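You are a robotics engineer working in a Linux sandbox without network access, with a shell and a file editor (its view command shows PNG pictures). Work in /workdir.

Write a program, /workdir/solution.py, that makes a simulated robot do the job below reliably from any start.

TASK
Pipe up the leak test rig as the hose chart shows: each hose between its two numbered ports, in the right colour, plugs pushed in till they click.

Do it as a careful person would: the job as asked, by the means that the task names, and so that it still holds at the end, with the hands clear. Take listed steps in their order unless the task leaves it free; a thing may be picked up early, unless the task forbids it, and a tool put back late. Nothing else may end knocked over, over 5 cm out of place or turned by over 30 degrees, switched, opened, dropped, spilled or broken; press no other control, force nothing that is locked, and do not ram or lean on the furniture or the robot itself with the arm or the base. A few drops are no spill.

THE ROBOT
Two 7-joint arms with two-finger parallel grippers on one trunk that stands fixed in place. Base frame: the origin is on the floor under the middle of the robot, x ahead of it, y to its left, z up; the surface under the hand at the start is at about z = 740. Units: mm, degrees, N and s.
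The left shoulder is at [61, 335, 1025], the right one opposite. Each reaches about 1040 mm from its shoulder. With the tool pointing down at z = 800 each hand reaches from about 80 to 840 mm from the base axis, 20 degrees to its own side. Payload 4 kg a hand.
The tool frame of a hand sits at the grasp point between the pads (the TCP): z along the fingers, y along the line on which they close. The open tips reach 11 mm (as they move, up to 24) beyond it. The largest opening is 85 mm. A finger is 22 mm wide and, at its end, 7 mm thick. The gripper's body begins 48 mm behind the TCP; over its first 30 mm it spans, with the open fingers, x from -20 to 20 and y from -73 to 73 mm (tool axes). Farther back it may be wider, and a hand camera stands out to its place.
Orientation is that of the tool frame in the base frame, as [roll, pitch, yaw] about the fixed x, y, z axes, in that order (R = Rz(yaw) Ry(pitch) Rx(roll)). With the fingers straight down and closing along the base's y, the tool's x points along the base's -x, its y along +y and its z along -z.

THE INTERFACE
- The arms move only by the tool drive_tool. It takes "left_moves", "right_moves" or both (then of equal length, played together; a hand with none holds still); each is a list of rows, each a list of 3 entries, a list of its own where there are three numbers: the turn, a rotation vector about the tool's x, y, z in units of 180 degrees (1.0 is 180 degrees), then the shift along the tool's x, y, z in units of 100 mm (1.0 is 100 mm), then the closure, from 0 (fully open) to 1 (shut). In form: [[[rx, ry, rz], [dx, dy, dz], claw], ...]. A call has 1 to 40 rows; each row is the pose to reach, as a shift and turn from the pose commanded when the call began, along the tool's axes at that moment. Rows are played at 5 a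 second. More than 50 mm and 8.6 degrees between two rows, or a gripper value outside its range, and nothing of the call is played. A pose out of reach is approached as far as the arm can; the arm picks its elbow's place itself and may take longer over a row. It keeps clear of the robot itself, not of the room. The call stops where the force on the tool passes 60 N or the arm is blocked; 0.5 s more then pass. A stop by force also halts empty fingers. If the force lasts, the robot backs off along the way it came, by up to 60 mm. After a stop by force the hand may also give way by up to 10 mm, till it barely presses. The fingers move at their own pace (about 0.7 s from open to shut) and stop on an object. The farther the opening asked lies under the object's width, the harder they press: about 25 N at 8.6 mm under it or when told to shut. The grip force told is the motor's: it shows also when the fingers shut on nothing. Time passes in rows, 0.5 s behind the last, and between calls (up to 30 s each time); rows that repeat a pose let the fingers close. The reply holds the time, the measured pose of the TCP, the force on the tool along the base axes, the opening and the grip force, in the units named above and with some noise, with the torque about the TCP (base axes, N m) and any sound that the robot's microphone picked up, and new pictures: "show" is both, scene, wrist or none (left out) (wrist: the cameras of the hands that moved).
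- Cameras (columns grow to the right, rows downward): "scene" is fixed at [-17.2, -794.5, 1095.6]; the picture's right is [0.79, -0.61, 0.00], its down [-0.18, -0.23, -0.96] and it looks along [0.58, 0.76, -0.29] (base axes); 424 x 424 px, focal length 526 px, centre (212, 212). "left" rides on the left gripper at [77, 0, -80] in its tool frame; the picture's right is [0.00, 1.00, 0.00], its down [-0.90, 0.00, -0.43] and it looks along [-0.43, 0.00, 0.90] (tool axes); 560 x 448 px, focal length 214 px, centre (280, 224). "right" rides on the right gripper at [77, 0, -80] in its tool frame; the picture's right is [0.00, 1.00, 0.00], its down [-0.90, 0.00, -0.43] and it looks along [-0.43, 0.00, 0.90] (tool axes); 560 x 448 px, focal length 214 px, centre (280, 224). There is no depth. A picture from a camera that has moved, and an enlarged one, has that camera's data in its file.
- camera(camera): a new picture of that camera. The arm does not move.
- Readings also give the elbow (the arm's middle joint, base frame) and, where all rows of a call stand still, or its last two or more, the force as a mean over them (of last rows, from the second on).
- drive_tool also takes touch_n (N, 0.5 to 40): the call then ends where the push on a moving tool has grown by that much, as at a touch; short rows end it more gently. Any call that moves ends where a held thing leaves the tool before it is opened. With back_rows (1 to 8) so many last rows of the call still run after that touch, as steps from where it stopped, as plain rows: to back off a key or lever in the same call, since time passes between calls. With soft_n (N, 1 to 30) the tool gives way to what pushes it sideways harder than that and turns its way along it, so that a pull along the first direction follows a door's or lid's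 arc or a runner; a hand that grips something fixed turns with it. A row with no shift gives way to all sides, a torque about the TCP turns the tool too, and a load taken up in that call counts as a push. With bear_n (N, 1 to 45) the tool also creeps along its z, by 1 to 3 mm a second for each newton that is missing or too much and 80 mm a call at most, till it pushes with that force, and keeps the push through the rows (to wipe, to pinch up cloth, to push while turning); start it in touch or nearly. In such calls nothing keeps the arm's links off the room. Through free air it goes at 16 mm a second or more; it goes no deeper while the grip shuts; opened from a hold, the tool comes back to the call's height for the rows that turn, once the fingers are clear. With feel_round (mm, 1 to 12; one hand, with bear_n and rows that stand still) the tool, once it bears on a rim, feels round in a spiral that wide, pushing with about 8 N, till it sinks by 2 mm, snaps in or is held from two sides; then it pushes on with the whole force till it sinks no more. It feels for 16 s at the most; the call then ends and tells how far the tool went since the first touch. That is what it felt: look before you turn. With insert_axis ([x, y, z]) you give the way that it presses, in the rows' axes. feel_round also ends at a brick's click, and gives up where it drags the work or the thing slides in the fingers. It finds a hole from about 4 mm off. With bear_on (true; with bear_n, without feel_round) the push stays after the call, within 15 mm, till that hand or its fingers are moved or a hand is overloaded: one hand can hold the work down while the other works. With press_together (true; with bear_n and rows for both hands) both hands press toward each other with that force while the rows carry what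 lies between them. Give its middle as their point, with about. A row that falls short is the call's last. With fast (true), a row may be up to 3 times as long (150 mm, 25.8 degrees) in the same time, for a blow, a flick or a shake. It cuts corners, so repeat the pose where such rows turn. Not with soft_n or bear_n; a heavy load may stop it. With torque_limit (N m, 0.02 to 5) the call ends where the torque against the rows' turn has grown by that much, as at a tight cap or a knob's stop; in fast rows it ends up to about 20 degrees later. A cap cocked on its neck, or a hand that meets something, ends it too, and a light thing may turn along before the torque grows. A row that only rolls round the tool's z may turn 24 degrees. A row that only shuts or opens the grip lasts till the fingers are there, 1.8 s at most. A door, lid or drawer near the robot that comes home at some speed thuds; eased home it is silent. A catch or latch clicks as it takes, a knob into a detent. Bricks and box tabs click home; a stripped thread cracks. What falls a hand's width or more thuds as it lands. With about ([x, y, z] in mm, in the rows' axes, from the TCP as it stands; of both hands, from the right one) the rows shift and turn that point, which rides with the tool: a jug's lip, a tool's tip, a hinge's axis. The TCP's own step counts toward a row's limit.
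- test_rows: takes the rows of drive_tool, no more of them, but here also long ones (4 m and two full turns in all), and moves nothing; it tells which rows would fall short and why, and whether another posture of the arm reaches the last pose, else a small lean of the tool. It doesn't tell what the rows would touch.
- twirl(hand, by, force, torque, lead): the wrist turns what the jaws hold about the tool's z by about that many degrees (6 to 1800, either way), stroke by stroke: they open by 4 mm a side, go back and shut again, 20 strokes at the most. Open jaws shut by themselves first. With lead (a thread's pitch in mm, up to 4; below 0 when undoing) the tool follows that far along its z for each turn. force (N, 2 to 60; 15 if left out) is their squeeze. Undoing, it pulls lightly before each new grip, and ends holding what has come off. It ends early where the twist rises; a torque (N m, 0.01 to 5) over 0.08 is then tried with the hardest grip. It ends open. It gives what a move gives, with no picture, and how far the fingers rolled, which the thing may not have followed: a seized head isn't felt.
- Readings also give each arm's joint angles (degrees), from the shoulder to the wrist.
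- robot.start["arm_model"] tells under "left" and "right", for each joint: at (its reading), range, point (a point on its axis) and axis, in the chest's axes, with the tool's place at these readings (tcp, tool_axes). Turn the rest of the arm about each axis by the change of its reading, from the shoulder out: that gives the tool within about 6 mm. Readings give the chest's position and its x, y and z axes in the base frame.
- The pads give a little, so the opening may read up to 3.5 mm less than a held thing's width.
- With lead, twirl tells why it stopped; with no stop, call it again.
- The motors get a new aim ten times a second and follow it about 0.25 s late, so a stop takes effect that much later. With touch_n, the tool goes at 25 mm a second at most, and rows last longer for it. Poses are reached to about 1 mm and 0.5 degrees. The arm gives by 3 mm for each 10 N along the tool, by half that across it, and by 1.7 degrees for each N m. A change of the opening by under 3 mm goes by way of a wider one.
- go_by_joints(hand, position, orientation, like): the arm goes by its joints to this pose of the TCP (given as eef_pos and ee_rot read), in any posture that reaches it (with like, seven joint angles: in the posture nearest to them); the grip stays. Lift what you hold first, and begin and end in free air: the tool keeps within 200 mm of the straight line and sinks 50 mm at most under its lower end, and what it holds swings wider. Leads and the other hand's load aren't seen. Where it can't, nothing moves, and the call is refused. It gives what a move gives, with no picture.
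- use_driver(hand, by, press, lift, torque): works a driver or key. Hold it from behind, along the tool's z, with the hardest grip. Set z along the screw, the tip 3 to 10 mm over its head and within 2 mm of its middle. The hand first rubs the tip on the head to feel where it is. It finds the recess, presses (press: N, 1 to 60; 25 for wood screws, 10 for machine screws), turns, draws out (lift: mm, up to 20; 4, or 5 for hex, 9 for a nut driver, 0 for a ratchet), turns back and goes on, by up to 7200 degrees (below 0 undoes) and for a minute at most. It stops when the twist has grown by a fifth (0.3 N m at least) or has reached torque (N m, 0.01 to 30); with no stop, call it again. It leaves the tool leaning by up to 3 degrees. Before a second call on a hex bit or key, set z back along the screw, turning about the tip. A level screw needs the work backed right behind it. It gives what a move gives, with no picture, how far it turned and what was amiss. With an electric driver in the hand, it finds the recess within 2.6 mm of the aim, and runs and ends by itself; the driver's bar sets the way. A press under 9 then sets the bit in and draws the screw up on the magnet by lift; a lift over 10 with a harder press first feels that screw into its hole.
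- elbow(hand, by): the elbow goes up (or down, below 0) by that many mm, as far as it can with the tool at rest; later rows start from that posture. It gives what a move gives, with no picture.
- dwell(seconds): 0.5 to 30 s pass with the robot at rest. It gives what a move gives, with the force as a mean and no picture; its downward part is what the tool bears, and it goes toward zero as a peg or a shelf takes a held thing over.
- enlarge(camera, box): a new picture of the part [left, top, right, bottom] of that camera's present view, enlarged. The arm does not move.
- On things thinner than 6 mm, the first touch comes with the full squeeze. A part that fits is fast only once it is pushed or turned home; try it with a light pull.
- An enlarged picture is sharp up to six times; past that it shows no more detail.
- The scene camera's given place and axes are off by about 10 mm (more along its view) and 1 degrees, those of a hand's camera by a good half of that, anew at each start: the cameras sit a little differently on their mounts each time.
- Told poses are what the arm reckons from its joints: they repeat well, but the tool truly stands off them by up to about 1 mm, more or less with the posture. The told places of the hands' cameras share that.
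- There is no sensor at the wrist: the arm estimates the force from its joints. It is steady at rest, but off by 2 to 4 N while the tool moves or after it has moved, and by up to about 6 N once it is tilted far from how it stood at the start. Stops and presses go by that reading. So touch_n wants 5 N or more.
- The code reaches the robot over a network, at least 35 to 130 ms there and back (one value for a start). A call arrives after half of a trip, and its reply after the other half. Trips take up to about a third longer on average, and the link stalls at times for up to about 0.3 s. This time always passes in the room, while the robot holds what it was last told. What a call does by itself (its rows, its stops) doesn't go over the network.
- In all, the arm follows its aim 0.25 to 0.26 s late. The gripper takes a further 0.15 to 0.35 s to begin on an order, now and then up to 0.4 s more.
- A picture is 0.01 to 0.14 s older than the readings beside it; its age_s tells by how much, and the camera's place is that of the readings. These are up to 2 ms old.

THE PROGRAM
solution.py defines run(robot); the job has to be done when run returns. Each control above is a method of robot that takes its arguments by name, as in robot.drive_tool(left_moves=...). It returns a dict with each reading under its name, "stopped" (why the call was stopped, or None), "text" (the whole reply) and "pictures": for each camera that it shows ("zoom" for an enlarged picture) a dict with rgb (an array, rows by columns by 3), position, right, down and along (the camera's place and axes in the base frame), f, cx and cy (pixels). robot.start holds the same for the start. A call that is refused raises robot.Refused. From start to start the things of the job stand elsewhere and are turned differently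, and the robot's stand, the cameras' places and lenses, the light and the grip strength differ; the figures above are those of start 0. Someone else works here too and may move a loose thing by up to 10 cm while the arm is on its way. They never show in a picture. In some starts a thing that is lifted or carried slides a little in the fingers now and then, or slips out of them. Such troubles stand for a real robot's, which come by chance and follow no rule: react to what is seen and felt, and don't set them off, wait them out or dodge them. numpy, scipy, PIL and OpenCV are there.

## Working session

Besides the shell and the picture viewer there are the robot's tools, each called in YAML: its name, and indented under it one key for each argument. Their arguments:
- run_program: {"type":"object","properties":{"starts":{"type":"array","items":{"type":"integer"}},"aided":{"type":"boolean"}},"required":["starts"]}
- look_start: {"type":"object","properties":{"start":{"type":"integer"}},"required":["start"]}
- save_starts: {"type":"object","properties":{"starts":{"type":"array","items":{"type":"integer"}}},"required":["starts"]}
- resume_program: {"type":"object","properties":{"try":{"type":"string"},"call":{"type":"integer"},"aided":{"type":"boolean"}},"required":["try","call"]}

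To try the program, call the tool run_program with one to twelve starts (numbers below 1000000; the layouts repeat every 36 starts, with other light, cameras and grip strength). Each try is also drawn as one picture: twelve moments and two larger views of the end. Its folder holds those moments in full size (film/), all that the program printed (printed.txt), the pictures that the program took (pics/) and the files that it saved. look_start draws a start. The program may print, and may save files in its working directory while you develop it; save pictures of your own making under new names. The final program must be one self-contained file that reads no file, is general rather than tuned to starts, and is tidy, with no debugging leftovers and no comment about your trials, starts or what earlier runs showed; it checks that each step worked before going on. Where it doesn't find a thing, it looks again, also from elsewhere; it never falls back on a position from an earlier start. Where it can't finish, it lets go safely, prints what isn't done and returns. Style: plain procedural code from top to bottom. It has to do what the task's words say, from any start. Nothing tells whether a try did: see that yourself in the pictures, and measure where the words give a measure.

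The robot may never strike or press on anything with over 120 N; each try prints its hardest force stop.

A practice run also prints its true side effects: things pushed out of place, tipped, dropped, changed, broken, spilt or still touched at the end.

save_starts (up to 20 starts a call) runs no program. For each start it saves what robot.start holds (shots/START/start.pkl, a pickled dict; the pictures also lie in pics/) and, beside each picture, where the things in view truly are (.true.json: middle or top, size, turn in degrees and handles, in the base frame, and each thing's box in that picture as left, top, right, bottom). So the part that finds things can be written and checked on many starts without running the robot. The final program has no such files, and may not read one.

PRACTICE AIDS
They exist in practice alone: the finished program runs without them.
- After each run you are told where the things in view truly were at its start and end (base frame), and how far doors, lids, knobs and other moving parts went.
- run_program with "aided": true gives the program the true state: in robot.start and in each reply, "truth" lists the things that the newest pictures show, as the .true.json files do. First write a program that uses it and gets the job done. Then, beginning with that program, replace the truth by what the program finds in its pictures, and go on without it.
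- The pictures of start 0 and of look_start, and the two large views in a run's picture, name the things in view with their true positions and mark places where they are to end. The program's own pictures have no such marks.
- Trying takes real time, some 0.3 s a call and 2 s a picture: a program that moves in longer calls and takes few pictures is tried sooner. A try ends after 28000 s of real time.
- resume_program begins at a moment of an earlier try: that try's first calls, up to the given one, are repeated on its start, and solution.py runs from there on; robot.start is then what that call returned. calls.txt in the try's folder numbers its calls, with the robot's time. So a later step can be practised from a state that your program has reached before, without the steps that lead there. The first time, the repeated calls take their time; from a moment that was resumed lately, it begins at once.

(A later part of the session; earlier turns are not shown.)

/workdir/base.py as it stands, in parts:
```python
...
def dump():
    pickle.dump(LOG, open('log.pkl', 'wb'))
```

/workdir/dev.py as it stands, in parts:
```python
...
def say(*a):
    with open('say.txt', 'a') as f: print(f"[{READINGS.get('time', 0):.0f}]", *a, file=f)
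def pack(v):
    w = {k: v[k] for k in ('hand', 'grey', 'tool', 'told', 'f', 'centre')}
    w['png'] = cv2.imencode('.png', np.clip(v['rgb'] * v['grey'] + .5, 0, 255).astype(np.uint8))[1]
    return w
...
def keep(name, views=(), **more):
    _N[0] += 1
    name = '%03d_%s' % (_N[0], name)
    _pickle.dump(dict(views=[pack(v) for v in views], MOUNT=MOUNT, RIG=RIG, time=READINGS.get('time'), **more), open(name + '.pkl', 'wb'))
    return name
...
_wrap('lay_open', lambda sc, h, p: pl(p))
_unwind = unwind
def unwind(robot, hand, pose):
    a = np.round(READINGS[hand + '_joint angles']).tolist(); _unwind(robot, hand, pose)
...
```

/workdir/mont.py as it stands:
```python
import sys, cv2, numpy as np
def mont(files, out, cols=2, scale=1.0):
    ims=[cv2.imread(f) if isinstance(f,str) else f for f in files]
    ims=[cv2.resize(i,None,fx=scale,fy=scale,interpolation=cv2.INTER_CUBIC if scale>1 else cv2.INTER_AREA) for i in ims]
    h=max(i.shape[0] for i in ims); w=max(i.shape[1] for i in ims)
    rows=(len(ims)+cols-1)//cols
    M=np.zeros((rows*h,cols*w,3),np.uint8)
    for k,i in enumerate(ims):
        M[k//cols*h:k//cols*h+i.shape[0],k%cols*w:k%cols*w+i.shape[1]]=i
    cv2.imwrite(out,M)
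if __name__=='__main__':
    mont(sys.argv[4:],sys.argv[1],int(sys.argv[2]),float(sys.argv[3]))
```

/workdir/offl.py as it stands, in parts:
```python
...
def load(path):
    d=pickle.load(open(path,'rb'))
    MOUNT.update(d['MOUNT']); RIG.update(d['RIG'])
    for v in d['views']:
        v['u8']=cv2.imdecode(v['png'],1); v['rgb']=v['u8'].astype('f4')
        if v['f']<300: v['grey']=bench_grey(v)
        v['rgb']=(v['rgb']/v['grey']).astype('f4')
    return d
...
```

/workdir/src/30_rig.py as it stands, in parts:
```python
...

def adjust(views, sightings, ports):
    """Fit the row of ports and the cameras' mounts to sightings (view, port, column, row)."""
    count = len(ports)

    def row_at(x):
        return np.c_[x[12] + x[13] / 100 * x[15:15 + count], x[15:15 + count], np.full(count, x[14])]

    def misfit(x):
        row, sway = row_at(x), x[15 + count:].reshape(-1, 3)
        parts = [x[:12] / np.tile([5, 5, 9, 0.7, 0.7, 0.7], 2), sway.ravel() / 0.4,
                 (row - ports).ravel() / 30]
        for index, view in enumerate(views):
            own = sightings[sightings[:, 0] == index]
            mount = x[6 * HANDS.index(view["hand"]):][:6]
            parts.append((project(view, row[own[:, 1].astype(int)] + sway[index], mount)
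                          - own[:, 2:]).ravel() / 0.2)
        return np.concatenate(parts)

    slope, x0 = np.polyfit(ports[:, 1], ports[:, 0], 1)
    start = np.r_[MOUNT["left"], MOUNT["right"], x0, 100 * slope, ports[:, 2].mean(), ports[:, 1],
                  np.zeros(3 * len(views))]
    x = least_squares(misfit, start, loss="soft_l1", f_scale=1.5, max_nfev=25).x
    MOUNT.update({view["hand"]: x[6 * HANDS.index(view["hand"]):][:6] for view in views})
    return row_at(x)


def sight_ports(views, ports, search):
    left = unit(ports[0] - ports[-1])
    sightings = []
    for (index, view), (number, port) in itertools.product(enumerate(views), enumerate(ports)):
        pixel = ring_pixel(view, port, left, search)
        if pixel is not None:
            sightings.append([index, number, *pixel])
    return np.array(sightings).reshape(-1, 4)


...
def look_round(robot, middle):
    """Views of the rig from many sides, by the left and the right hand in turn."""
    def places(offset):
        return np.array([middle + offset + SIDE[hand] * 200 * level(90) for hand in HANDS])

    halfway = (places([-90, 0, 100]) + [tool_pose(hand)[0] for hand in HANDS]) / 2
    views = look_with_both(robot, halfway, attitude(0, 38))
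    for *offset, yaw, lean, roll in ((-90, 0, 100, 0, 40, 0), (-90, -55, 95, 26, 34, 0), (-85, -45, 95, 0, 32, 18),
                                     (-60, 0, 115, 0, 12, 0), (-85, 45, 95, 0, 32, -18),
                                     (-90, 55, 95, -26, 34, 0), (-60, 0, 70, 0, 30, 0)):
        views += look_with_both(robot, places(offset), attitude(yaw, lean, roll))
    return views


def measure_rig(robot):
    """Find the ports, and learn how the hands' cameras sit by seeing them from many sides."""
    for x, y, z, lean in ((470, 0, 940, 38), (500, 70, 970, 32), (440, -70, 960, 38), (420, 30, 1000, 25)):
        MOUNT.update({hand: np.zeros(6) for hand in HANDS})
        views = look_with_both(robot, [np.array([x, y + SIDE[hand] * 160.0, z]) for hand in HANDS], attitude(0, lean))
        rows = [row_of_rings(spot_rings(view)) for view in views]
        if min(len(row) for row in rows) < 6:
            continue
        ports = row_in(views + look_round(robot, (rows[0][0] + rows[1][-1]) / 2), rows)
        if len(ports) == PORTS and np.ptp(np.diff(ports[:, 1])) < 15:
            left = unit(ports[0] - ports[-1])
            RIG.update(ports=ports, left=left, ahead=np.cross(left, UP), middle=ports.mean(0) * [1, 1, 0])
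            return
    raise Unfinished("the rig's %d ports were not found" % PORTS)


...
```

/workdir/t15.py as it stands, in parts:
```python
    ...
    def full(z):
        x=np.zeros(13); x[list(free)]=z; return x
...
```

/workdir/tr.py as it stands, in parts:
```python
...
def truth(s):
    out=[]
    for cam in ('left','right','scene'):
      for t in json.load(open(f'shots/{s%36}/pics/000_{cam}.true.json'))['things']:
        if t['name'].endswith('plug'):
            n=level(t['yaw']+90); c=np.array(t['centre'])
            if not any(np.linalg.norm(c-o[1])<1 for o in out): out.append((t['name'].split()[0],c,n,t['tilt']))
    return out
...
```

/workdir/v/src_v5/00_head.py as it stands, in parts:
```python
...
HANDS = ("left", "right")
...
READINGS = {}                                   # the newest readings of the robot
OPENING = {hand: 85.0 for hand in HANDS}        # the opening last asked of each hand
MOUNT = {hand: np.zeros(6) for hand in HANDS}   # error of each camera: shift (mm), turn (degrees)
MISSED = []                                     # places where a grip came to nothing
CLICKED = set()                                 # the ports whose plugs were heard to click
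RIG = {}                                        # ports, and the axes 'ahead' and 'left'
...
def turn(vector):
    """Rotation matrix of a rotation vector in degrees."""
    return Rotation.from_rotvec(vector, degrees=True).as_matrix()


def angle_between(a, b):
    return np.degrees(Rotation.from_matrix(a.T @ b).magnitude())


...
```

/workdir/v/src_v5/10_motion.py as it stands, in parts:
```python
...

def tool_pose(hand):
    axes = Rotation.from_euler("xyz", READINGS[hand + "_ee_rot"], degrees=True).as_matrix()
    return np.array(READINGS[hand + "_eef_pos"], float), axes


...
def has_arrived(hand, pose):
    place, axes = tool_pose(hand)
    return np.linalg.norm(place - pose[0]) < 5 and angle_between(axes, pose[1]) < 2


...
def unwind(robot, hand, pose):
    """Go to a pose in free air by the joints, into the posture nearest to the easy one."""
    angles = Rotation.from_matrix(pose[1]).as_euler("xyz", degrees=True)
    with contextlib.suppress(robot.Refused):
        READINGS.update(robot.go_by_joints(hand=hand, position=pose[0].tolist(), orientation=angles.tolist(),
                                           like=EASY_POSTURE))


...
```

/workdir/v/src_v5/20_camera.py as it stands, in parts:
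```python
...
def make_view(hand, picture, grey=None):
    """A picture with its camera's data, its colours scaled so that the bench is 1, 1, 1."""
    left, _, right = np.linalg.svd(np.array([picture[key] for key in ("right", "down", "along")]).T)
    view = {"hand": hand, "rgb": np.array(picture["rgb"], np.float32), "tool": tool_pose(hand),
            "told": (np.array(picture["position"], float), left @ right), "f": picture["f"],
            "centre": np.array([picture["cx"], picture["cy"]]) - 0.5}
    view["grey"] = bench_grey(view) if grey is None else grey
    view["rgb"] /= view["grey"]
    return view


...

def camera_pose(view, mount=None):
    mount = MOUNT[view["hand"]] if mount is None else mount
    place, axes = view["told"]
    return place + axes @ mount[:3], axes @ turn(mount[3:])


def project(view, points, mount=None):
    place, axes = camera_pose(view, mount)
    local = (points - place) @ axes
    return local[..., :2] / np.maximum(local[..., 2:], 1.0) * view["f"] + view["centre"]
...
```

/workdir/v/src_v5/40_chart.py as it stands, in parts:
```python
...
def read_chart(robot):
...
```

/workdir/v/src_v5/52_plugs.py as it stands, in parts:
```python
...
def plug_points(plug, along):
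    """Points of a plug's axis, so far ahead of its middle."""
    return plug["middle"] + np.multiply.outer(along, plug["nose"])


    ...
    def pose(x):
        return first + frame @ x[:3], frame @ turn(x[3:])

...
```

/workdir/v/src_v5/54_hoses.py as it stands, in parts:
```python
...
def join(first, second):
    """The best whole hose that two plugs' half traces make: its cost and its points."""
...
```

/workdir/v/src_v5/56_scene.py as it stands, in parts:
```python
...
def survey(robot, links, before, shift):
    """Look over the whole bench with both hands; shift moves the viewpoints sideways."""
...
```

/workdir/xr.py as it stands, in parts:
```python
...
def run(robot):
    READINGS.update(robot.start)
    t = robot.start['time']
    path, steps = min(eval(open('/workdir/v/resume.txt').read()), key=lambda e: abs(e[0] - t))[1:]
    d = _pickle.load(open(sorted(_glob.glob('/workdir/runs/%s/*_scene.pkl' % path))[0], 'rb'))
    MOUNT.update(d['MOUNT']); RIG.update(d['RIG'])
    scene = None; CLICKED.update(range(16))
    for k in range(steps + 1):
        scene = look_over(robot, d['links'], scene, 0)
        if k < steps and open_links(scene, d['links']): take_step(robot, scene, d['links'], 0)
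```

```bash
cd /workdir
python3 - <<'E'
def sub(path, old, new):
    s=open(path).read()
    assert s.count(old)==1, (path, old, s.count(old))
    open(path,'w').write(s.replace(old,new))
sub('src/00_head.py', '''MOUNT = {hand: np.zeros(6) for hand in HANDS}   # error of each camera: shift (mm), turn (degrees)
''', '''ERRORS = {hand: np.zeros(13) for hand in HANDS}  # of the joints (degrees), the camera's place (mm) and its turn
''')
sub('src/00_head.py', '''    return Rotation.from_rotvec(vector, degrees=True).as_matrix()
''', '''    return cv2.Rodrigues(np.radians(vector))[0]
''')
sub('src/10_motion.py', '''def tool_pose(hand):
    axes = Rotation.from_euler("xyz", READINGS[hand + "_ee_rot"], degrees=True).as_matrix()
    return np.array(READINGS[hand + "_eef_pos"], float), axes
''', '''def joint_lines(hand):
    """The line on which each joint of an arm now turns: its direction and its moment about the origin."""
    model = READINGS["arm_model"][hand]
    place, axes, lines = np.array(READINGS["chest position"]), np.array(READINGS["chest axes"]).T, []
    for point, axis, angle in zip(np.array(model["point"]), np.array(model["axis"]),
                                  np.subtract(READINGS[hand + "_joint angles"], model["at"])):
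        lines.append([*axes @ axis, *np.cross(place + axes @ point, axes @ axis)])
        place, axes = place + axes @ (point - turn(angle * axis) @ point), axes @ turn(angle * axis)
    return np.array(lines)


def trued(pose, lines, errors):
    """A pose that an arm has reckoned from its joints, set right for the errors of their readings."""
    twist = errors[:7] @ lines
    swing = turn(twist[:3])
    return swing @ pose[0] + np.radians(twist[3:]), swing @ pose[1]


def tool_pose(hand):
    axes = Rotation.from_euler("xyz", READINGS[hand + "_ee_rot"], degrees=True).as_matrix()
    return trued((READINGS[hand + "_eef_pos"], axes), joint_lines(hand), ERRORS[hand])
''')
sub('src/10_motion.py', 'np.linalg.norm(place - pose[0]) < 5 and angle_between(axes, pose[1]) < 2', 'np.linalg.norm(place - pose[0]) < 8 and angle_between(axes, pose[1]) < 2.5')
sub('src/20_camera.py', '"tool": tool_pose(hand),\n', '"lines": joint_lines(hand),\n')
sub('src/20_camera.py', '''def camera_pose(view, mount=None):
    mount = MOUNT[view["hand"]] if mount is None else mount
    place, axes = view["told"]
    return place + axes @ mount[:3], axes @ turn(mount[3:])


def project(view, points, mount=None):
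    place, axes = camera_pose(view, mount)
''', '''def camera_pose(view, errors=None):
    errors = ERRORS[view["hand"]] if errors is None else errors
    place, axes = trued(view["told"], view["lines"], errors)
    return place + axes @ errors[7:10], axes @ turn(errors[10:])


def project(view, points, errors=None):
    place, axes = camera_pose(view, errors)
''')
s=open('src/30_rig.py').read()
a=s.index('def adjust('); b=s.index('def sight_ports(')
s=s[:a]+'''def adjust(views, sightings, ports):
    """Fit the row of ports and the errors of the arms and their cameras to sightings (view, port, column, row)."""
    hands = sorted({view["hand"] for view in views})
    likely = np.tile([0.08] * 7 + [5, 5, 9, 0.7, 0.7, 0.7], len(hands))

    def parts_of(x):
        errors, (offset, slope, height), lanes, sway = np.split(x, np.cumsum([len(likely), 3, len(ports)]))
        row = np.c_[offset + slope / 100 * lanes, lanes, np.full(len(ports), height)]
        return dict(zip(hands, errors.reshape(-1, 13))), row, sway.reshape(-1, 3)

    def misfit(x):
        errors, row, sway = parts_of(x)
        gaps = [x[:len(likely)] / likely, sway.ravel() / 0.15, (row - ports).ravel() / 30]
        for index, view in enumerate(views):
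            own = sightings[sightings[:, 0] == index]
            pixels = project(view, row[own[:, 1].astype(int)] + sway[index], errors[view["hand"]])
            gaps.append((pixels - own[:, 2:]).ravel() / 0.2)
        return np.concatenate(gaps)

    slope, offset = np.polyfit(ports[:, 1], ports[:, 0], 1)
    start = np.r_[np.ravel([ERRORS[hand] for hand in hands]), offset, 100 * slope, ports[:, 2].mean(), ports[:, 1],
                  np.zeros(3 * len(views))]
    errors, row, _ = parts_of(least_squares(misfit, start, loss="soft_l1", f_scale=1.5, x_scale="jac", max_nfev=30).x)
    ERRORS.update(errors)
    return row


'''+s[b:]
s=s.replace('MOUNT.update({hand: np.zeros(6) for hand in HANDS})','ERRORS.update({hand: np.zeros(13) for hand in HANDS})')
s=s.replace('''(-60, 0, 70, 0, 30, 0)):''','''(-60, 0, 70, 0, 30, 0),
                                     (-110, 130, 170, 0, 10, 0), (-200, 0, 150, 0, 5, 0), (-110, -130, 170, 0, 10, 0)):''')
open('src/30_rig.py','w').write(s)
sub('dev.py', "'grey', 'tool', 'told', 'f', 'centre')}", "'grey', 'lines', 'told', 'f', 'centre')}; w['tool'] = tool_pose(v['hand'])")
sub('dev.py', "MOUNT=MOUNT, RIG=RIG", "ERRORS=ERRORS, RIG=RIG")
sub('dev.py', "_unwind = unwind\n", '''_row_in = row_in
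def row_in(views, rows):
    ports = _row_in(views, rows)
    keep('cal', views, rows=rows); say('CAL', len(ports), ports.mean(0), *[np.round(ERRORS[h], 2).tolist() for h in HANDS])
    return ports
_unwind = unwind
''')
sub('offl.py', '''    MOUNT.update(d['MOUNT']); RIG.update(d['RIG'])
    for v in d['views']:
''', '''    if 'MOUNT' in d: d['ERRORS']={h:np.r_[np.zeros(7),m] for h,m in d['MOUNT'].items()}
    ERRORS.update(d['ERRORS']); RIG.update(d['RIG'])
    for v in d['views']:
        v.setdefault('lines',np.zeros((7,6)))
''')
sub('xr.py', "MOUNT.update(d['MOUNT'])", "ERRORS.update(d['ERRORS'])")
sub('t8.py', "d['MOUNT']", "d['ERRORS']")
E
grep -n "MOUNT\|\"tool\"" src/*.py
cat > x3.py <<'E'

def run(robot):
    READINGS.update(robot.start)
    _pickle.dump(robot.start.get('truth'), open('truth.pkl', 'wb'))
    for hand in filter(is_wound, HANDS):
        unwind(robot, hand, tool_pose(hand))
    measure_rig(robot)
    survey(robot, sorted(read_chart(robot), key=lambda link: link[1]), None, 0)
E
./mk.sh x3.py; python3 -c "
import pickle; d=pickle.load(open('/workdir/shots/14/start.pkl','rb')); print([k for k in d])"
```

```text
['stopped', 'text', 'time', 'left_eef_pos', 'left_ee_rot', 'left_ft_force', 'left_moment', 'left_grip_width', 'left_grip_force', 'left_joint angles', 'left_elbow', 'right_eef_pos', 'right_ee_rot', 'right_ft_force', 'right_moment', 'right_grip_width', 'right_grip_force', 'right_joint angles', 'right_elbow', 'chest position', 'chest axes', 'pictures', 'arm_model']
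```

run_program:
  starts: [122,108,139,129,126,141,13,3]
  aided: true

```text
start 122: the program ran to its end; ended at 62 s after 59 calls; force stops 0; side effects: none; picture: runs/027_start122/film.png
truly, at the start (base frame, mm): yellow hose middle [426.0, 361.0, 744.0]; yellow hose plug middle [538.0, 343.0, 748.0], turned -111.0 degrees; yellow hose plug middle [522.0, 300.0, 748.0], turned -111.0 degrees; yellow hose middle [382.0, 115.0, 747.0]; yellow hose plug middle [496.0, 115.0, 748.0], turned -102.0 degrees; yellow hose plug middle [488.0, 74.0, 748.0], turned -100.0 degrees; blue hose middle [369.0, 174.0, 746.0]; blue hose plug middle [474.0, 221.0, 748.0], turned -77.0 degrees; blue hose plug middle [479.0, 184.0, 749.0], turned -71.0 degrees; blue hose middle [389.0, 21.0, 744.0]; blue hose plug middle [502.0, 22.0, 748.0], turned -101.0 degrees; blue hose plug middle [493.0, -23.0, 748.0], turned -101.0 degrees; blue hose middle [336.0, -223.0, 744.0]; blue hose plug middle [433.0, -164.0, 748.0], turned -70.0 degrees; blue hose plug middle [449.0, -207.0, 748.0], turned -70.0 degrees; red hose middle [372.0, -88.0, 744.0]
truly, at the end (base frame, mm): yellow hose middle [426.0, 361.0, 744.0]; yellow hose plug middle [538.0, 343.0, 748.0], turned -111.0 degrees; yellow hose plug middle [522.0, 300.0, 748.0], turned -111.0 degrees; yellow hose middle [382.0, 115.0, 747.0]; yellow hose plug middle [496.0, 115.0, 748.0], turned -102.0 degrees; yellow hose plug middle [488.0, 74.0, 748.0], turned -100.0 degrees; blue hose middle [369.0, 174.0, 746.0]; blue hose plug middle [474.0, 221.0, 748.0], turned -77.0 degrees; blue hose plug middle [479.0, 184.0, 749.0], turned -71.0 degrees; blue hose middle [389.0, 21.0, 744.0]; blue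 hose plug middle [502.0, 22.0, 748.0], turned -101.0 degrees; blue hose plug middle [493.0, -23.0, 748.0], turned -101.0 degrees; blue hose middle [336.0, -223.0, 744.0]; blue hose plug middle [433.0, -164.0, 748.0], turned -70.0 degrees; blue hose plug middle [449.0, -207.0, 748.0], turned -70.0 degrees; red hose middle [372.0, -88.0, 744.0]

start 108: the program ran to its end; ended at 65 s after 59 calls; force stops 0; side effects: none; picture: runs/027_start108/film.png
truly, at the start (base frame, mm): yellow hose middle [440.0, 382.0, 744.0]; yellow hose plug middle [546.0, 341.0, 748.0], turned -123.0 degrees; yellow hose plug middle [521.0, 302.0, 748.0], turned -123.0 degrees; yellow hose middle [321.0, 102.0, 746.0]; yellow hose plug middle [436.0, 103.0, 749.0], turned -100.0 degrees; yellow hose plug middle [422.0, 50.0, 749.0], turned -105.0 degrees; blue hose middle [411.0, 194.0, 744.0]; blue hose plug middle [520.0, 225.0, 748.0], turned -86.0 degrees; blue hose plug middle [524.0, 179.0, 748.0], turned -86.0 degrees; blue hose middle [418.0, 66.0, 744.0]; blue hose plug middle [525.0, 30.0, 748.0], turned -121.0 degrees; blue hose plug middle [503.0, -10.0, 748.0], turned -120.0 degrees; blue hose middle [400.0, -171.0, 744.0]; blue hose plug middle [514.0, -157.0, 748.0], turned -94.0 degrees; blue hose plug middle [509.0, -202.0, 748.0], turned -94.0 degrees; red hose middle [437.0, -87.0, 744.0]
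truly, at the end (base frame, mm): yellow hose middle [440.0, 382.0, 744.0]; yellow hose plug middle [546.0, 341.0, 748.0], turned -123.0 degrees; yellow hose plug middle [521.0, 302.0, 748.0], turned -123.0 degrees; yellow hose middle [321.0, 102.0, 746.0]; yellow hose plug middle [436.0, 103.0, 749.0], turned -100.0 degrees; yellow hose plug middle [422.0, 50.0, 749.0], turned -105.0 degrees; blue hose middle [411.0, 194.0, 744.0]; blue hose plug middle [520.0, 225.0, 748.0], turned -86.0 degrees; blue hose plug middle [524.0, 179.0, 748.0], turned -86.0 degrees; blue hose middle [418.0, 66.0, 744.0]; blue hose plug middle [525.0, 30.0, 748.0], turned -121.0 degrees; blue hose plug middle [503.0, -10.0, 748.0], turned -120.0 degrees; blue hose middle [400.0, -171.0, 744.0]; blue hose plug middle [514.0, -157.0, 748.0], turned -94.0 degrees; blue hose plug middle [509.0, -202.0, 748.0], turned -94.0 degrees; red hose middle [437.0, -87.0, 744.0]

start 139: the program ran to its end; ended at 50 s after 58 calls; force stops 0; side effects: none; picture: runs/027_start139/film.png
truly, at the start (base frame, mm): yellow hose middle [580.0, 368.0, 744.0]; yellow hose plug middle [688.0, 404.0, 748.0], turned -83.0 degrees; yellow hose plug middle [693.0, 358.0, 748.0], turned -83.0 degrees; yellow hose middle [504.0, 235.0, 747.0]; yellow hose plug middle [618.0, 217.0, 748.0], turned -116.0 degrees; yellow hose plug middle [598.0, 176.0, 748.0], turned -116.0 degrees; blue hose middle [451.0, 313.0, 744.0]; blue hose plug middle [562.0, 295.0, 748.0], turned -109.0 degrees; blue hose plug middle [554.0, 277.0, 748.0], turned -97.0 degrees; blue hose middle [572.0, 197.0, 744.0]; blue hose plug middle [679.0, 159.0, 748.0], turned -121.0 degrees; blue hose plug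 middle [655.0, 120.0, 748.0], turned -121.0 degrees; blue hose middle [463.0, -28.0, 744.0]; blue hose plug middle [574.0, -2.0, 748.0], turned -89.0 degrees; blue hose plug middle [575.0, -49.0, 748.0], turned -89.0 degrees; red hose middle [577.0, -55.0, 746.0]
truly, at the end (base frame, mm): yellow hose middle [580.0, 368.0, 744.0]; yellow hose plug middle [688.0, 404.0, 748.0], turned -83.0 degrees; yellow hose plug middle [693.0, 358.0, 748.0], turned -83.0 degrees; yellow hose middle [504.0, 235.0, 747.0]; yellow hose plug middle [618.0, 217.0, 748.0], turned -116.0 degrees; yellow hose plug middle [598.0, 176.0, 748.0], turned -116.0 degrees; blue hose middle [451.0, 313.0, 744.0]; blue hose plug middle [562.0, 295.0, 748.0], turned -109.0 degrees; blue hose plug middle [554.0, 277.0, 748.0], turned -97.0 degrees; blue hose middle [572.0, 197.0, 744.0]; blue hose plug middle [679.0, 159.0, 748.0], turned -121.0 degrees; blue hose plug middle [655.0, 120.0, 748.0], turned -121.0 degrees; blue hose middle [463.0, -28.0, 744.0]; blue hose plug middle [574.0, -2.0, 748.0], turned -89.0 degrees; blue hose plug middle [575.0, -49.0, 748.0], turned -89.0 degrees; red hose middle [577.0, -55.0, 746.0]

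start 129: the program ran to its end; ended at 55 s after 59 calls; force stops 0; side effects: none; picture: runs/027_start129/film.png
truly, at the start (base frame, mm): yellow hose middle [430.0, 350.0, 744.0]; yellow hose plug middle [540.0, 377.0, 748.0], turned -88.0 degrees; yellow hose plug middle [542.0, 331.0, 748.0], turned -88.0 degrees; yellow hose middle [530.0, 127.0, 763.0]; yellow hose plug middle [616.0, 199.0, 750.0], turned -140.0 degrees; yellow hose plug middle [636.0, 155.0, 747.0], turned -20.0 degrees; blue hose middle [517.0, 236.0, 744.0]; blue hose plug middle [623.0, 278.0, 748.0], turned -80.0 degrees; blue hose plug middle [631.0, 233.0, 748.0], turned -80.0 degrees; blue hose middle [506.0, 105.0, 748.0]; blue hose plug middle [594.0, 37.0, 748.0], turned -137.0 degrees; blue hose plug middle [582.0, 24.0, 748.0], turned -126.0 degrees; blue hose middle [484.0, -150.0, 744.0]; blue hose plug middle [596.0, -132.0, 748.0], turned -92.0 degrees; blue hose plug middle [594.0, -178.0, 748.0], turned -92.0 degrees; red hose middle [466.0, -41.0, 744.0]
truly, at the end (base frame, mm): yellow hose middle [430.0, 350.0, 744.0]; yellow hose plug middle [540.0, 377.0, 748.0], turned -88.0 degrees; yellow hose plug middle [542.0, 331.0, 748.0], turned -88.0 degrees; yellow hose middle [530.0, 127.0, 763.0]; yellow hose plug middle [616.0, 199.0, 750.0], turned -140.0 degrees; yellow hose plug middle [636.0, 155.0, 747.0], turned -20.0 degrees; blue hose middle [517.0, 236.0, 744.0]; blue hose plug middle [623.0, 278.0, 748.0], turned -80.0 degrees; blue hose plug middle [631.0, 233.0, 748.0], turned -80.0 degrees; blue hose middle [506.0, 105.0, 748.0]; blue hose plug middle [594.0, 37.0, 748.0], turned -137.0 degrees; blue hose plug middle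 [582.0, 24.0, 748.0], turned -126.0 degrees; blue hose middle [484.0, -150.0, 744.0]; blue hose plug middle [596.0, -132.0, 748.0], turned -92.0 degrees; blue hose plug middle [594.0, -178.0, 748.0], turned -92.0 degrees; red hose middle [466.0, -41.0, 744.0]

start 126: the program ran to its end; ended at 83 s after 60 calls; force stops 0; side effects: none; picture: runs/027_start126/film.png
truly, at the start (base frame, mm): yellow hose middle [467.0, 407.0, 748.0]; yellow hose plug middle [556.0, 482.0, 749.0], turned -62.0 degrees; yellow hose plug middle [578.0, 430.0, 748.0], turned -64.0 degrees; yellow hose middle [468.0, 272.0, 744.0]; yellow hose plug middle [581.0, 280.0, 748.0], turned -98.0 degrees; yellow hose plug middle [575.0, 234.0, 748.0], turned -98.0 degrees; blue hose middle [437.0, 395.0, 747.0]; blue hose plug middle [548.0, 374.0, 749.0], turned -111.0 degrees; blue hose plug middle [535.0, 337.0, 748.0], turned -112.0 degrees; blue hose middle [476.0, 147.0, 744.0]; blue hose plug middle [589.0, 153.0, 748.0], turned -98.0 degrees; blue hose plug middle [582.0, 108.0, 748.0], turned -98.0 degrees; blue hose middle [529.0, -42.0, 744.0]; blue hose plug middle [641.0, -23.0, 748.0], turned -92.0 degrees; blue hose plug middle [639.0, -69.0, 748.0], turned -92.0 degrees; red hose middle [457.0, 50.0, 744.0]
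truly, at the end (base frame, mm): yellow hose middle [467.0, 407.0, 748.0]; yellow hose plug middle [556.0, 482.0, 749.0], turned -62.0 degrees; yellow hose plug middle [578.0, 430.0, 748.0], turned -64.0 degrees; yellow hose middle [468.0, 272.0, 744.0]; yellow hose plug middle [581.0, 280.0, 748.0], turned -98.0 degrees; yellow hose plug middle [575.0, 234.0, 748.0], turned -98.0 degrees; blue hose middle [437.0, 395.0, 747.0]; blue hose plug middle [548.0, 374.0, 749.0], turned -111.0 degrees; blue hose plug middle [535.0, 337.0, 748.0], turned -112.0 degrees; blue hose middle [476.0, 147.0, 744.0]; blue hose plug middle [589.0, 153.0, 748.0], turned -98.0 degrees; blue hose plug middle [582.0, 108.0, 748.0], turned -98.0 degrees; blue hose middle [529.0, -42.0, 744.0]; blue hose plug middle [641.0, -23.0, 748.0], turned -92.0 degrees; blue hose plug middle [639.0, -69.0, 748.0], turned -92.0 degrees; red hose middle [457.0, 50.0, 744.0]

start 141: the program ran to its end; ended at 61 s after 59 calls; force stops 0; side effects: none; picture: runs/027_start141/film.png
truly, at the start (base frame, mm): yellow hose middle [391.0, 307.0, 744.0]; yellow hose plug middle [503.0, 326.0, 748.0], turned -92.0 degrees; yellow hose plug middle [502.0, 280.0, 748.0], turned -92.0 degrees; yellow hose middle [398.0, 133.0, 748.0]; yellow hose plug middle [505.0, 118.0, 750.0], turned 91.0 degrees; yellow hose plug middle [501.0, 93.0, 748.0], turned 61.0 degrees; blue hose middle [417.0, 218.0, 744.0]; blue hose plug middle [530.0, 229.0, 748.0], turned -96.0 degrees; blue hose plug middle [525.0, 183.0, 748.0], turned -96.0 degrees; blue hose middle [398.0, 24.0, 744.0]; blue hose plug middle [506.0, 6.0, 748.0], turned -112.0 degrees; blue hose plug middle [504.0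, -14.0, 748.0], turned -100.0 degrees; blue hose middle [386.0, -249.0, 746.0]; blue hose plug middle [486.0, -188.0, 748.0], turned -70.0 degrees; blue hose plug middle [500.0, -245.0, 749.0], turned -76.0 degrees; red hose middle [415.0, -133.0, 744.0]
truly, at the end (base frame, mm): yellow hose middle [391.0, 307.0, 744.0]; yellow hose plug middle [503.0, 326.0, 748.0], turned -92.0 degrees; yellow hose plug middle [502.0, 280.0, 748.0], turned -92.0 degrees; yellow hose middle [398.0, 133.0, 748.0]; yellow hose plug middle [505.0, 118.0, 750.0], turned 91.0 degrees; yellow hose plug middle [501.0, 93.0, 748.0], turned 61.0 degrees; blue hose middle [417.0, 218.0, 744.0]; blue hose plug middle [530.0, 229.0, 748.0], turned -96.0 degrees; blue hose plug middle [525.0, 183.0, 748.0], turned -96.0 degrees; blue hose middle [398.0, 24.0, 744.0]; blue hose plug middle [506.0, 6.0, 748.0], turned -112.0 degrees; blue hose plug middle [504.0, -14.0, 748.0], turned -100.0 degrees; blue hose middle [386.0, -249.0, 746.0]; blue hose plug middle [486.0, -188.0, 748.0], turned -70.0 degrees; blue hose plug middle [500.0, -245.0, 749.0], turned -76.0 degrees; red hose middle [415.0, -133.0, 744.0]

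start 13: the program ran to its end; ended at 67 s after 60 calls; force stops 0; side effects: none; picture: runs/027_start13/film.png
truly, at the start (base frame, mm): yellow hose middle [471.0, 426.0, 744.0]; yellow hose plug middle [584.0, 410.0, 748.0], turned -110.0 degrees; yellow hose plug middle [569.0, 367.0, 748.0], turned -110.0 degrees; yellow hose middle [507.0, 215.0, 744.0]; yellow hose plug middle [620.0, 227.0, 748.0], turned -95.0 degrees; yellow hose plug middle [616.0, 182.0, 748.0], turned -95.0 degrees; blue hose middle [528.0, 333.0, 744.0]; blue hose plug middle [641.0, 341.0, 748.0], turned -98.0 degrees; blue hose plug middle [635.0, 296.0, 748.0], turned -98.0 degrees; blue hose middle [451.0, 93.0, 748.0]; blue hose plug middle [559.0, 128.0, 749.0], turned -85.0 degrees; blue hose plug middle [565.0, 80.0, 749.0], turned -85.0 degrees; blue hose middle [514.0, -77.0, 744.0]; blue hose plug middle [625.0, -52.0, 748.0], turned -89.0 degrees; blue hose plug middle [626.0, -98.0, 748.0], turned -89.0 degrees; red hose middle [530.0, 79.0, 744.0]
truly, at the end (base frame, mm): yellow hose middle [471.0, 426.0, 744.0]; yellow hose plug middle [584.0, 410.0, 748.0], turned -110.0 degrees; yellow hose plug middle [569.0, 367.0, 748.0], turned -110.0 degrees; yellow hose middle [507.0, 215.0, 744.0]; yellow hose plug middle [620.0, 227.0, 748.0], turned -95.0 degrees; yellow hose plug middle [616.0, 182.0, 748.0], turned -95.0 degrees; blue hose middle [528.0, 333.0, 744.0]; blue hose plug middle [641.0, 341.0, 748.0], turned -98.0 degrees; blue hose plug middle [635.0, 296.0, 748.0], turned -98.0 degrees; blue hose middle [451.0, 93.0, 748.0]; blue hose plug middle [559.0, 128.0, 749.0], turned -85.0 degrees; blue hose plug middle [565.0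, 80.0, 749.0], turned -85.0 degrees; blue hose middle [514.0, -77.0, 744.0]; blue hose plug middle [625.0, -52.0, 748.0], turned -89.0 degrees; blue hose plug middle [626.0, -98.0, 748.0], turned -89.0 degrees; red hose middle [530.0, 79.0, 744.0]

start 3: the program ran to its end; ended at 56 s after 59 calls; force stops 0; side effects: none; picture: runs/027_start3/film.png
truly, at the start (base frame, mm): yellow hose middle [437.0, 312.0, 744.0]; yellow hose plug middle [537.0, 366.0, 748.0], turned -73.0 degrees; yellow hose plug middle [551.0, 322.0, 748.0], turned -73.0 degrees; yellow hose middle [485.0, 76.0, 746.0]; yellow hose plug middle [553.0, 169.0, 748.0], turned -47.0 degrees; yellow hose plug middle [587.0, 126.0, 748.0], turned -52.0 degrees; blue hose middle [522.0, 247.0, 744.0]; blue hose plug middle [634.0, 269.0, 748.0], turned -90.0 degrees; blue hose plug middle [633.0, 223.0, 748.0], turned -90.0 degrees; blue hose middle [444.0, 45.0, 748.0]; blue hose plug middle [559.0, 65.0, 748.0], turned -93.0 degrees; blue hose plug middle [551.0, 1.0, 748.0], turned -100.0 degrees; blue hose middle [522.0, -112.0, 744.0]; blue hose plug middle [634.0, -133.0, 748.0], turned -112.0 degrees; blue hose plug middle [616.0, -176.0, 748.0], turned -112.0 degrees; red hose middle [546.0, -87.0, 751.0]
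truly, at the end (base frame, mm): yellow hose middle [437.0, 312.0, 744.0]; yellow hose plug middle [537.0, 366.0, 748.0], turned -73.0 degrees; yellow hose plug middle [551.0, 322.0, 748.0], turned -73.0 degrees; yellow hose middle [485.0, 76.0, 746.0]; yellow hose plug middle [553.0, 169.0, 748.0], turned -47.0 degrees; yellow hose plug middle [587.0, 126.0, 748.0], turned -52.0 degrees; blue hose middle [522.0, 247.0, 744.0]; blue hose plug middle [634.0, 269.0, 748.0], turned -90.0 degrees; blue hose plug middle [633.0, 223.0, 748.0], turned -90.0 degrees; blue hose middle [444.0, 45.0, 748.0]; blue hose plug middle [559.0, 65.0, 748.0], turned -93.0 degrees; blue hose plug middle [551.0, 1.0, 748.0], turned -100.0 degrees; blue hose middle [522.0, -112.0, 744.0]; blue hose plug middle [634.0, -133.0, 748.0], turned -112.0 degrees; blue hose plug middle [616.0, -176.0, 748.0], turned -112.0 degrees; red hose middle [546.0, -87.0, 751.0]
```

```bash
cd /workdir; for d in runs/027_*; do echo "== $d"; grep -E "CAL|_scene|short|UNWIND" $d/say.txt | cut -c1-260; done; cat > t18.py <<'E'
from offl import *
for d in sys.argv[1:]:
    sc=load(sorted(glob.glob(d+'/*_scene.pkl'))[0])['scene']
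    T=pickle.load(open(d+'/truth.pkl','rb'))
    T=T if isinstance(T,list) else sum(T.values(),[])
    E=[]
    for t in T:
        if 'plug' in t['name']:
            m=np.array(t['middle']); p=min(sc['plugs'],key=lambda p:np.linalg.norm(plug_points(p,3)-m)); E.append(plug_points(p,3)-m)
    E=np.array(E)
    print(d[5:],len(sc['plugs']),'mean',np.median(E,0),'max',np.abs(E).max(0),'support %.2f score %.2f'%(np.mean([p['support'] for p in sc['plugs']]),np.mean([p['score'] for p in sc['plugs']])),'z',RIG['ports'][0,2].round(2),'x',RIG['middle'][:2])
E
python3 t18.py runs/027_*
```

```text
== runs/027_start108
[25] CAL 16 [593.5 -47.7 770.5] [-0.21, 0.08, 0.02, -0.02, -0.03, -0.05, -0.0, 1.25, 5.08, -4.5, 0.24, 1.0, 0.16] [0.06, 0.0, 0.01, -0.02, 0.03, 0.0, 0.0, -2.13, -5.34, -6.07, 0.02, 0.46, -0.06]
[55]   UNWIND right [79.0, 18.0, 116.0, 127.0, 162.0, -62.0, 31.0] -> [-73.0, 59.0, -121.0, 124.0, 47.0, 95.0, 103.0] True []
[65] 002_scene plugs 16 seated [] real 98 cpu 15
== runs/027_start122
[24] CAL 16 [592.6 -48.  770.3] [0.05, 0.0, 0.0, 0.02, -0.0, -0.02, 0.0, -4.54, 0.06, 7.34, 0.51, 0.05, 0.24] [-0.24, -0.08, -0.52, 0.23, 0.37, -0.13, -0.01, -0.01, 0.73, 3.81, 0.64, -0.15, 0.85]
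[51]   UNWIND right [80.0, 18.0, 116.0, 127.0, 161.0, -62.0, 32.0] -> [-73.0, 59.0, -121.0, 125.0, 47.0, 94.0, 102.0] True []
[62] 002_scene plugs 16 seated [] real 104 cpu 15
== runs/027_start126
[16]   UNWIND left [28.0, 31.0, 60.0, 77.0, -26.0, 87.0, -150.0] -> [-42.0, 39.0, -70.0, 74.0, 36.0, 91.0, 157.0] True []
[32]   UNWIND right [-9.0, 25.0, 35.0, 79.0, -14.0, 80.0, -136.0] -> [-69.0, 54.0, -95.0, 76.0, 56.0, 102.0, 166.0] True []
[58] CAL 16 [693.1 102.2 770.6] [-0.03, 0.03, 0.06, -0.08, -0.06, -0.08, -0.0, 1.05, 3.0, -1.98, 0.58, 0.14, -0.03] [0.11, -0.04, 0.01, -0.04, 0.02, -0.02, -0.0, -0.28, 0.12, 4.65, -0.1, 0.35, 0.18]
[82] 002_scene plugs 16 seated [] real 105 cpu 15
== runs/027_start129
[24] CAL 16 [693.3   0.1 770.6] [0.2, -0.0, 0.0, -0.02, -0.0, 0.01, 0.0, -2.45, -0.25, -2.54, 0.3, -0.22, -0.09] [-0.15, -0.02, 0.02, -0.0, 0.02, 0.04, 0.0, 3.45, -4.48, 21.03, 0.57, 0.43, -0.18]
[46]   UNWIND right [35.0, 10.0, 44.0, 114.0, 172.0, -58.0, 11.0] -> [-31.0, 11.0, -33.0, 112.0, 7.0, 58.0, 173.0] True []
[55] 002_scene plugs 16 seated [] real 98 cpu 14
== runs/027_start13
[8]   UNWIND left [133.0, -45.0, 79.0, 90.0, 44.0, 98.0, 129.0] -> [-26.0, 17.0, -42.0, 88.0, 12.0, 79.0, 163.0] True []
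[30] CAL 16 [693.2  51.9 770.6] [-0.04, -0.03, 0.01, 0.05, -0.0, -0.02, 0.01, 2.79, 6.3, -19.61, 0.15, -0.29, 0.19] [-0.06, -0.01, 0.0, 0.01, 0.01, 0.01, -0.01, 1.64, 7.65, 7.9, -0.33, -0.43, 0.31]
[56]   UNWIND right [48.0, 11.0, 50.0, 114.0, 170.0, -59.0, 7.0] -> [-30.0, 14.0, -43.0, 111.0, 11.0, 59.0, 162.0] True []
[66] 002_scene plugs 16 seated [] real 97 cpu 15
== runs/027_start139
[25] CAL 16 [743.6  51.  770.7] [0.03, -0.01, -0.0, -0.02, 0.05, 0.0, -0.0, -0.83, 1.72, -19.79, 0.4, -0.31, -0.48] [-0.07, 0.13, -0.2, -0.08, 0.13, 0.16, -0.0, -2.26, -3.32, -11.25, -0.06, 0.16, 0.23]
[50] 002_scene plugs 16 seated [] real 85 cpu 17
== runs/027_start141
[23] CAL 16 [593.  -49.  770.9] [0.1, -0.03, -0.01, 0.02, -0.02, 0.02, -0.0, -0.8, 0.74, 13.16, 0.25, -0.66, -0.34] [-0.21, -0.04, -0.04, -0.0, 0.02, 0.04, 0.01, -0.79, 0.41, 13.58, 0.53, -0.05, -0.32]
[51]   UNWIND right [79.0, 18.0, 116.0, 127.0, 162.0, -62.0, 32.0] -> [-73.0, 59.0, -121.0, 124.0, 47.0, 95.0, 102.0] True []
[60] 002_scene plugs 16 seated [] real 104 cpu 15
== runs/027_start3
[22] CAL 16 [693.1   0.8 770.5] [0.05, -0.0, -0.02, -0.01, 0.0, 0.0, -0.0, 1.53, -1.59, -1.72, 0.1, 0.02, -0.13] [-0.02, -0.02, 0.14, 0.0, 0.04, -0.01, 0.01, -4.34, 3.45, 9.96, -0.08, 0.03, -0.15]
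[45]   UNWIND right [36.0, 11.0, 46.0, 114.0, 171.0, -59.0, 12.0] -> [-32.0, 12.0, -33.0, 112.0, 7.0, 59.0, 173.0] True []
[55] 002_scene plugs 16 seated [] real 99 cpu 14Traceback (most recent call last):
  File "/workdir/t18.py", line 9, in <module>
    m=np.array(t['middle']); p=min(sc['plugs'],key=lambda p:np.linalg.norm(plug_points(p,3)-m)); E.append(plug_points(p,3)-m)
               ~^^^^^^^^^^
KeyError: 'middle'
```

```bash
cd /workdir; python3 -c "
import pickle; T=pickle.load(open('runs/027_start3/truth.pkl','rb')); print(T[1])"; sed -i "s/t\['middle'\]/t.get('middle_mm',t.get('center_mm',t.get('centre')))/" t18.py
```

```text
{'name': 'yellow hose plug', 'centre': [537.0, 366.0, 748.0], 'size': [14.0, 16.0, 54.0], 'yaw': -73.0, 'tilt': 90, 'foot_top_z': [740.0, 756.0]}
```

```bash
cd /workdir; python3 t18.py runs/027_*; python3 - <<'E'
from offl import *
import ast
for s in (108,139,129,126,141):
    sc=load(f'runs/025_start{s}/001_scene.pkl')['scene']
    T=pickle.load(open(f'runs/027_start{s}/truth.pkl','rb'))
    E=np.array([plug_points(min(sc['plugs'],key=lambda p:np.linalg.norm(plug_points(p,3)-t['centre'])),3)-t['centre'] for t in T if 'plug' in t['name']])
    print('old',s,len(sc['plugs']),'mean',np.median(E,0),'max',np.abs(E).max(0),'support %.2f score %.2f'%(np.mean([p['support'] for p in sc['plugs']]),np.mean([p['score'] for p in sc['plugs']])))
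for d in sorted(glob.glob('runs/027_*')):
    c=load(d+'/001_cal.pkl'); V=c['views']; P=load(d+'/002_scene.pkl')['RIG']['ports']
    S=sight_ports(V,P,3)
    print(d[9:],' '.join('%d:%.2f'%(len(o),np.median(np.linalg.norm(project(v,P[o[:,1].astype(int)])-o[:,2:],axis=1)) if len(o) else 0) for i,v in enumerate(V) for o in [S[S[:,0]==i]]))
E
```

```text
027_start108 16 mean [-0.91  0.87  0.54] max [1.32 1.59 1.06] support 0.83 score 1.38 z 770.46 x [593.47 -47.73]
027_start122 16 mean [-1.29  0.44 -0.22] max [2.88 1.46 0.85] support 0.77 score 1.31 z 770.32 x [592.61 -47.96]
027_start126 16 mean [-0.68  0.73  0.33] max [1.74 1.59 0.91] support 0.81 score 1.35 z 770.64 x [693.15 102.16]
027_start129 16 mean [-0.51 -1.62  1.31] max [2.1  2.11 2.61] support 0.72 score 1.32 z 770.62 x [693.28   0.08]
027_start13 16 mean [-0.97 -0.12  0.47] max [1.68 0.8  1.67] support 0.82 score 1.28 z 770.61 x [693.22  51.92]
027_start139 16 mean [-0.45 -0.48  0.95] max [1.57 1.42 1.83] support 0.78 score 1.30 z 770.67 x [743.6   50.99]
027_start141 16 mean [-0.85 -0.74  0.95] max [1.78 1.6  1.8 ] support 0.77 score 1.33 z 770.88 x [593.02 -49.01]
027_start3 16 mean [-0.78 -0.57  0.33] max [1.82 1.41 1.7 ] support 0.82 score 1.31 z 770.53 x [693.11   0.83]
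old 108 16 mean [-0.8   0.07  0.21] max [1.47 1.31 0.83] support 0.82 score 1.36
old 139 16 mean [-0.74 -0.17  1.15] max [1.44 1.36 2.18] support 0.77 score 1.32
old 129 16 mean [-0.81  0.44  2.23] max [2.05 1.6  4.01] support 0.73 score 1.32
old 126 16 mean [-1.7   0.46  1.01] max [2.62 1.21 2.01] support 0.80 score 1.33
old 141 16 mean [-1.03  0.06  0.77] max [1.81 0.71 1.6 ] support 0.76 score 1.31
start108 11:0.21 14:0.11 11:0.07 12:0.09 10:0.24 10:0.06 9:0.31 16:0.27 9:0.09 15:0.22 10:0.22 10:0.20 14:0.08 9:0.20 15:0.10 9:0.07 9:0.17 9:0.16 9:0.14 15:0.15 10:0.09 10:0.11 15:0.17 9:0.16
start122 11:0.65 14:0.09 11:0.27 12:0.09 10:0.18 10:0.11 9:0.16 16:0.14 9:0.18 15:0.21 10:0.16 10:0.29 14:0.10 8:0.21 14:0.13 8:0.17 9:0.24 9:0.21 9:0.12 15:0.34 11:0.18 11:0.17 15:0.11 9:0.25
start126 16:0.09 13:0.15 14:0.31 11:0.15 10:0.16 10:0.07 9:0.13 16:0.16 9:0.30 15:0.11 10:0.19 10:0.24 15:0.20 8:0.16 13:0.16 9:0.18 9:0.26 9:0.31 9:0.14 15:0.11 10:0.17 11:0.29 15:0.15 9:0.18
start129 15:0.12 15:0.13 13:0.10 12:0.06 10:0.15 9:0.17 9:0.10 15:0.12 9:0.14 14:0.19 10:0.18 9:0.18 15:0.12 8:0.08 14:0.18 8:0.13 9:0.35 8:0.15 10:0.13 14:0.20 10:0.13 10:0.13 15:0.12 9:0.18
start13 16:0.14 14:0.15 14:0.20 12:0.18 11:0.15 10:0.05 9:0.13 16:0.26 9:0.10 15:0.24 11:0.14 10:0.28 16:0.28 9:0.16 13:0.17 8:0.08 10:0.23 9:0.06 10:0.10 15:0.21 11:0.21 10:0.23 16:0.14 9:0.28
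start139 16:0.12 16:0.08 14:0.10 13:0.23 10:0.05 10:0.13 9:0.12 16:0.11 9:0.11 15:0.39 11:0.09 10:0.25 15:0.10 9:0.07 15:0.13 9:0.09 9:0.20 9:0.17 10:0.11 15:0.40 11:0.15 10:0.20 16:0.27 10:0.13
start141 12:0.15 13:0.23 11:0.31 12:0.36 10:0.17 10:0.29 9:0.17 16:0.13 9:0.11 14:0.21 10:0.44 10:0.19 15:0.15 8:0.16 15:0.26 8:0.08 9:0.18 9:0.13 9:0.22 15:0.11 10:0.09 10:0.28 15:0.18 9:0.17
start3 15:0.11 15:0.14 13:0.09 12:0.10 10:0.40 10:0.22 9:0.16 14:0.18 9:0.20 14:0.08 10:0.14 10:0.23 15:0.14 8:0.21 15:0.27 8:0.25 9:0.42 9:0.41 9:0.10 15:0.22 10:0.54 10:0.29 15:0.24 9:0.11
```

```bash
cd /workdir; python3 - <<'E'
from offl import *
print([ (round(d['pictures']['left']['f'],1),round(d['pictures']['right']['f'],1)) for f in sorted(glob.glob('shots/*/start.pkl'))[:8] for d in [pickle.load(open(f,'rb'))]])
for d in sorted(glob.glob('runs/027_*')):
    c=load(d+'/001_cal.pkl'); V=c['views']; D=load(d+'/002_scene.pkl'); P=D['RIG']['ports']
    W=D['views']; S=sight_ports(W,P,5)
    print(d[9:],V[0]['f'],' '.join('%d:%.2f'%(len(o),np.median(np.linalg.norm(project(v,P[o[:,1].astype(int)])-o[:,2:],axis=1)) if len(o) else 0) for i,v in enumerate(W) for o in [S[S[:,0]==i]]))
E
```

```text
[(214.2, 214.2), (214.2, 214.2), (214.2, 214.2), (214.2, 214.2), (214.2, 214.2), (214.2, 214.2), (214.2, 214.2), (214.2, 214.2)]
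start108 214.2 10:0.29 9:0.25 12:0.10 9:0.16 13:0.16 8:0.13 8:0.15 14:0.14 9:0.35 12:0.19 7:0.32 11:0.17
start122 214.2 12:0.29 8:0.73 12:0.17 9:0.34 13:0.15 8:0.48 8:0.24 13:0.52 9:0.21 12:0.47 9:0.22 12:0.46
start126 214.2 11:0.22 9:0.34 12:0.15 9:0.16 13:0.11 8:0.16 8:0.14 13:0.32 9:0.13 12:0.10 7:0.40 12:0.28
start129 214.2 12:0.22 8:0.53 12:0.13 8:0.40 13:0.31 8:0.75 8:0.42 13:0.32 9:0.51 13:0.23 9:0.19 13:0.24
start13 214.2 10:0.24 9:0.55 13:0.21 8:0.41 13:0.22 8:0.21 8:0.38 13:0.13 9:0.23 11:0.23 7:0.33 10:0.23
start139 214.2 10:0.22 8:0.43 13:0.10 9:0.15 14:0.09 8:0.25 8:0.14 13:0.29 9:0.18 12:0.27 7:0.18 10:0.21
start141 214.2 12:0.11 9:0.14 13:0.14 8:0.12 13:0.20 7:0.43 8:0.17 13:0.14 9:0.16 13:0.22 9:0.09 12:0.24
start3 214.2 12:0.25 8:0.52 13:0.23 8:0.33 13:0.32 8:0.38 8:0.54 13:0.12 9:0.24 12:0.44 9:0.35 11:0.16
```

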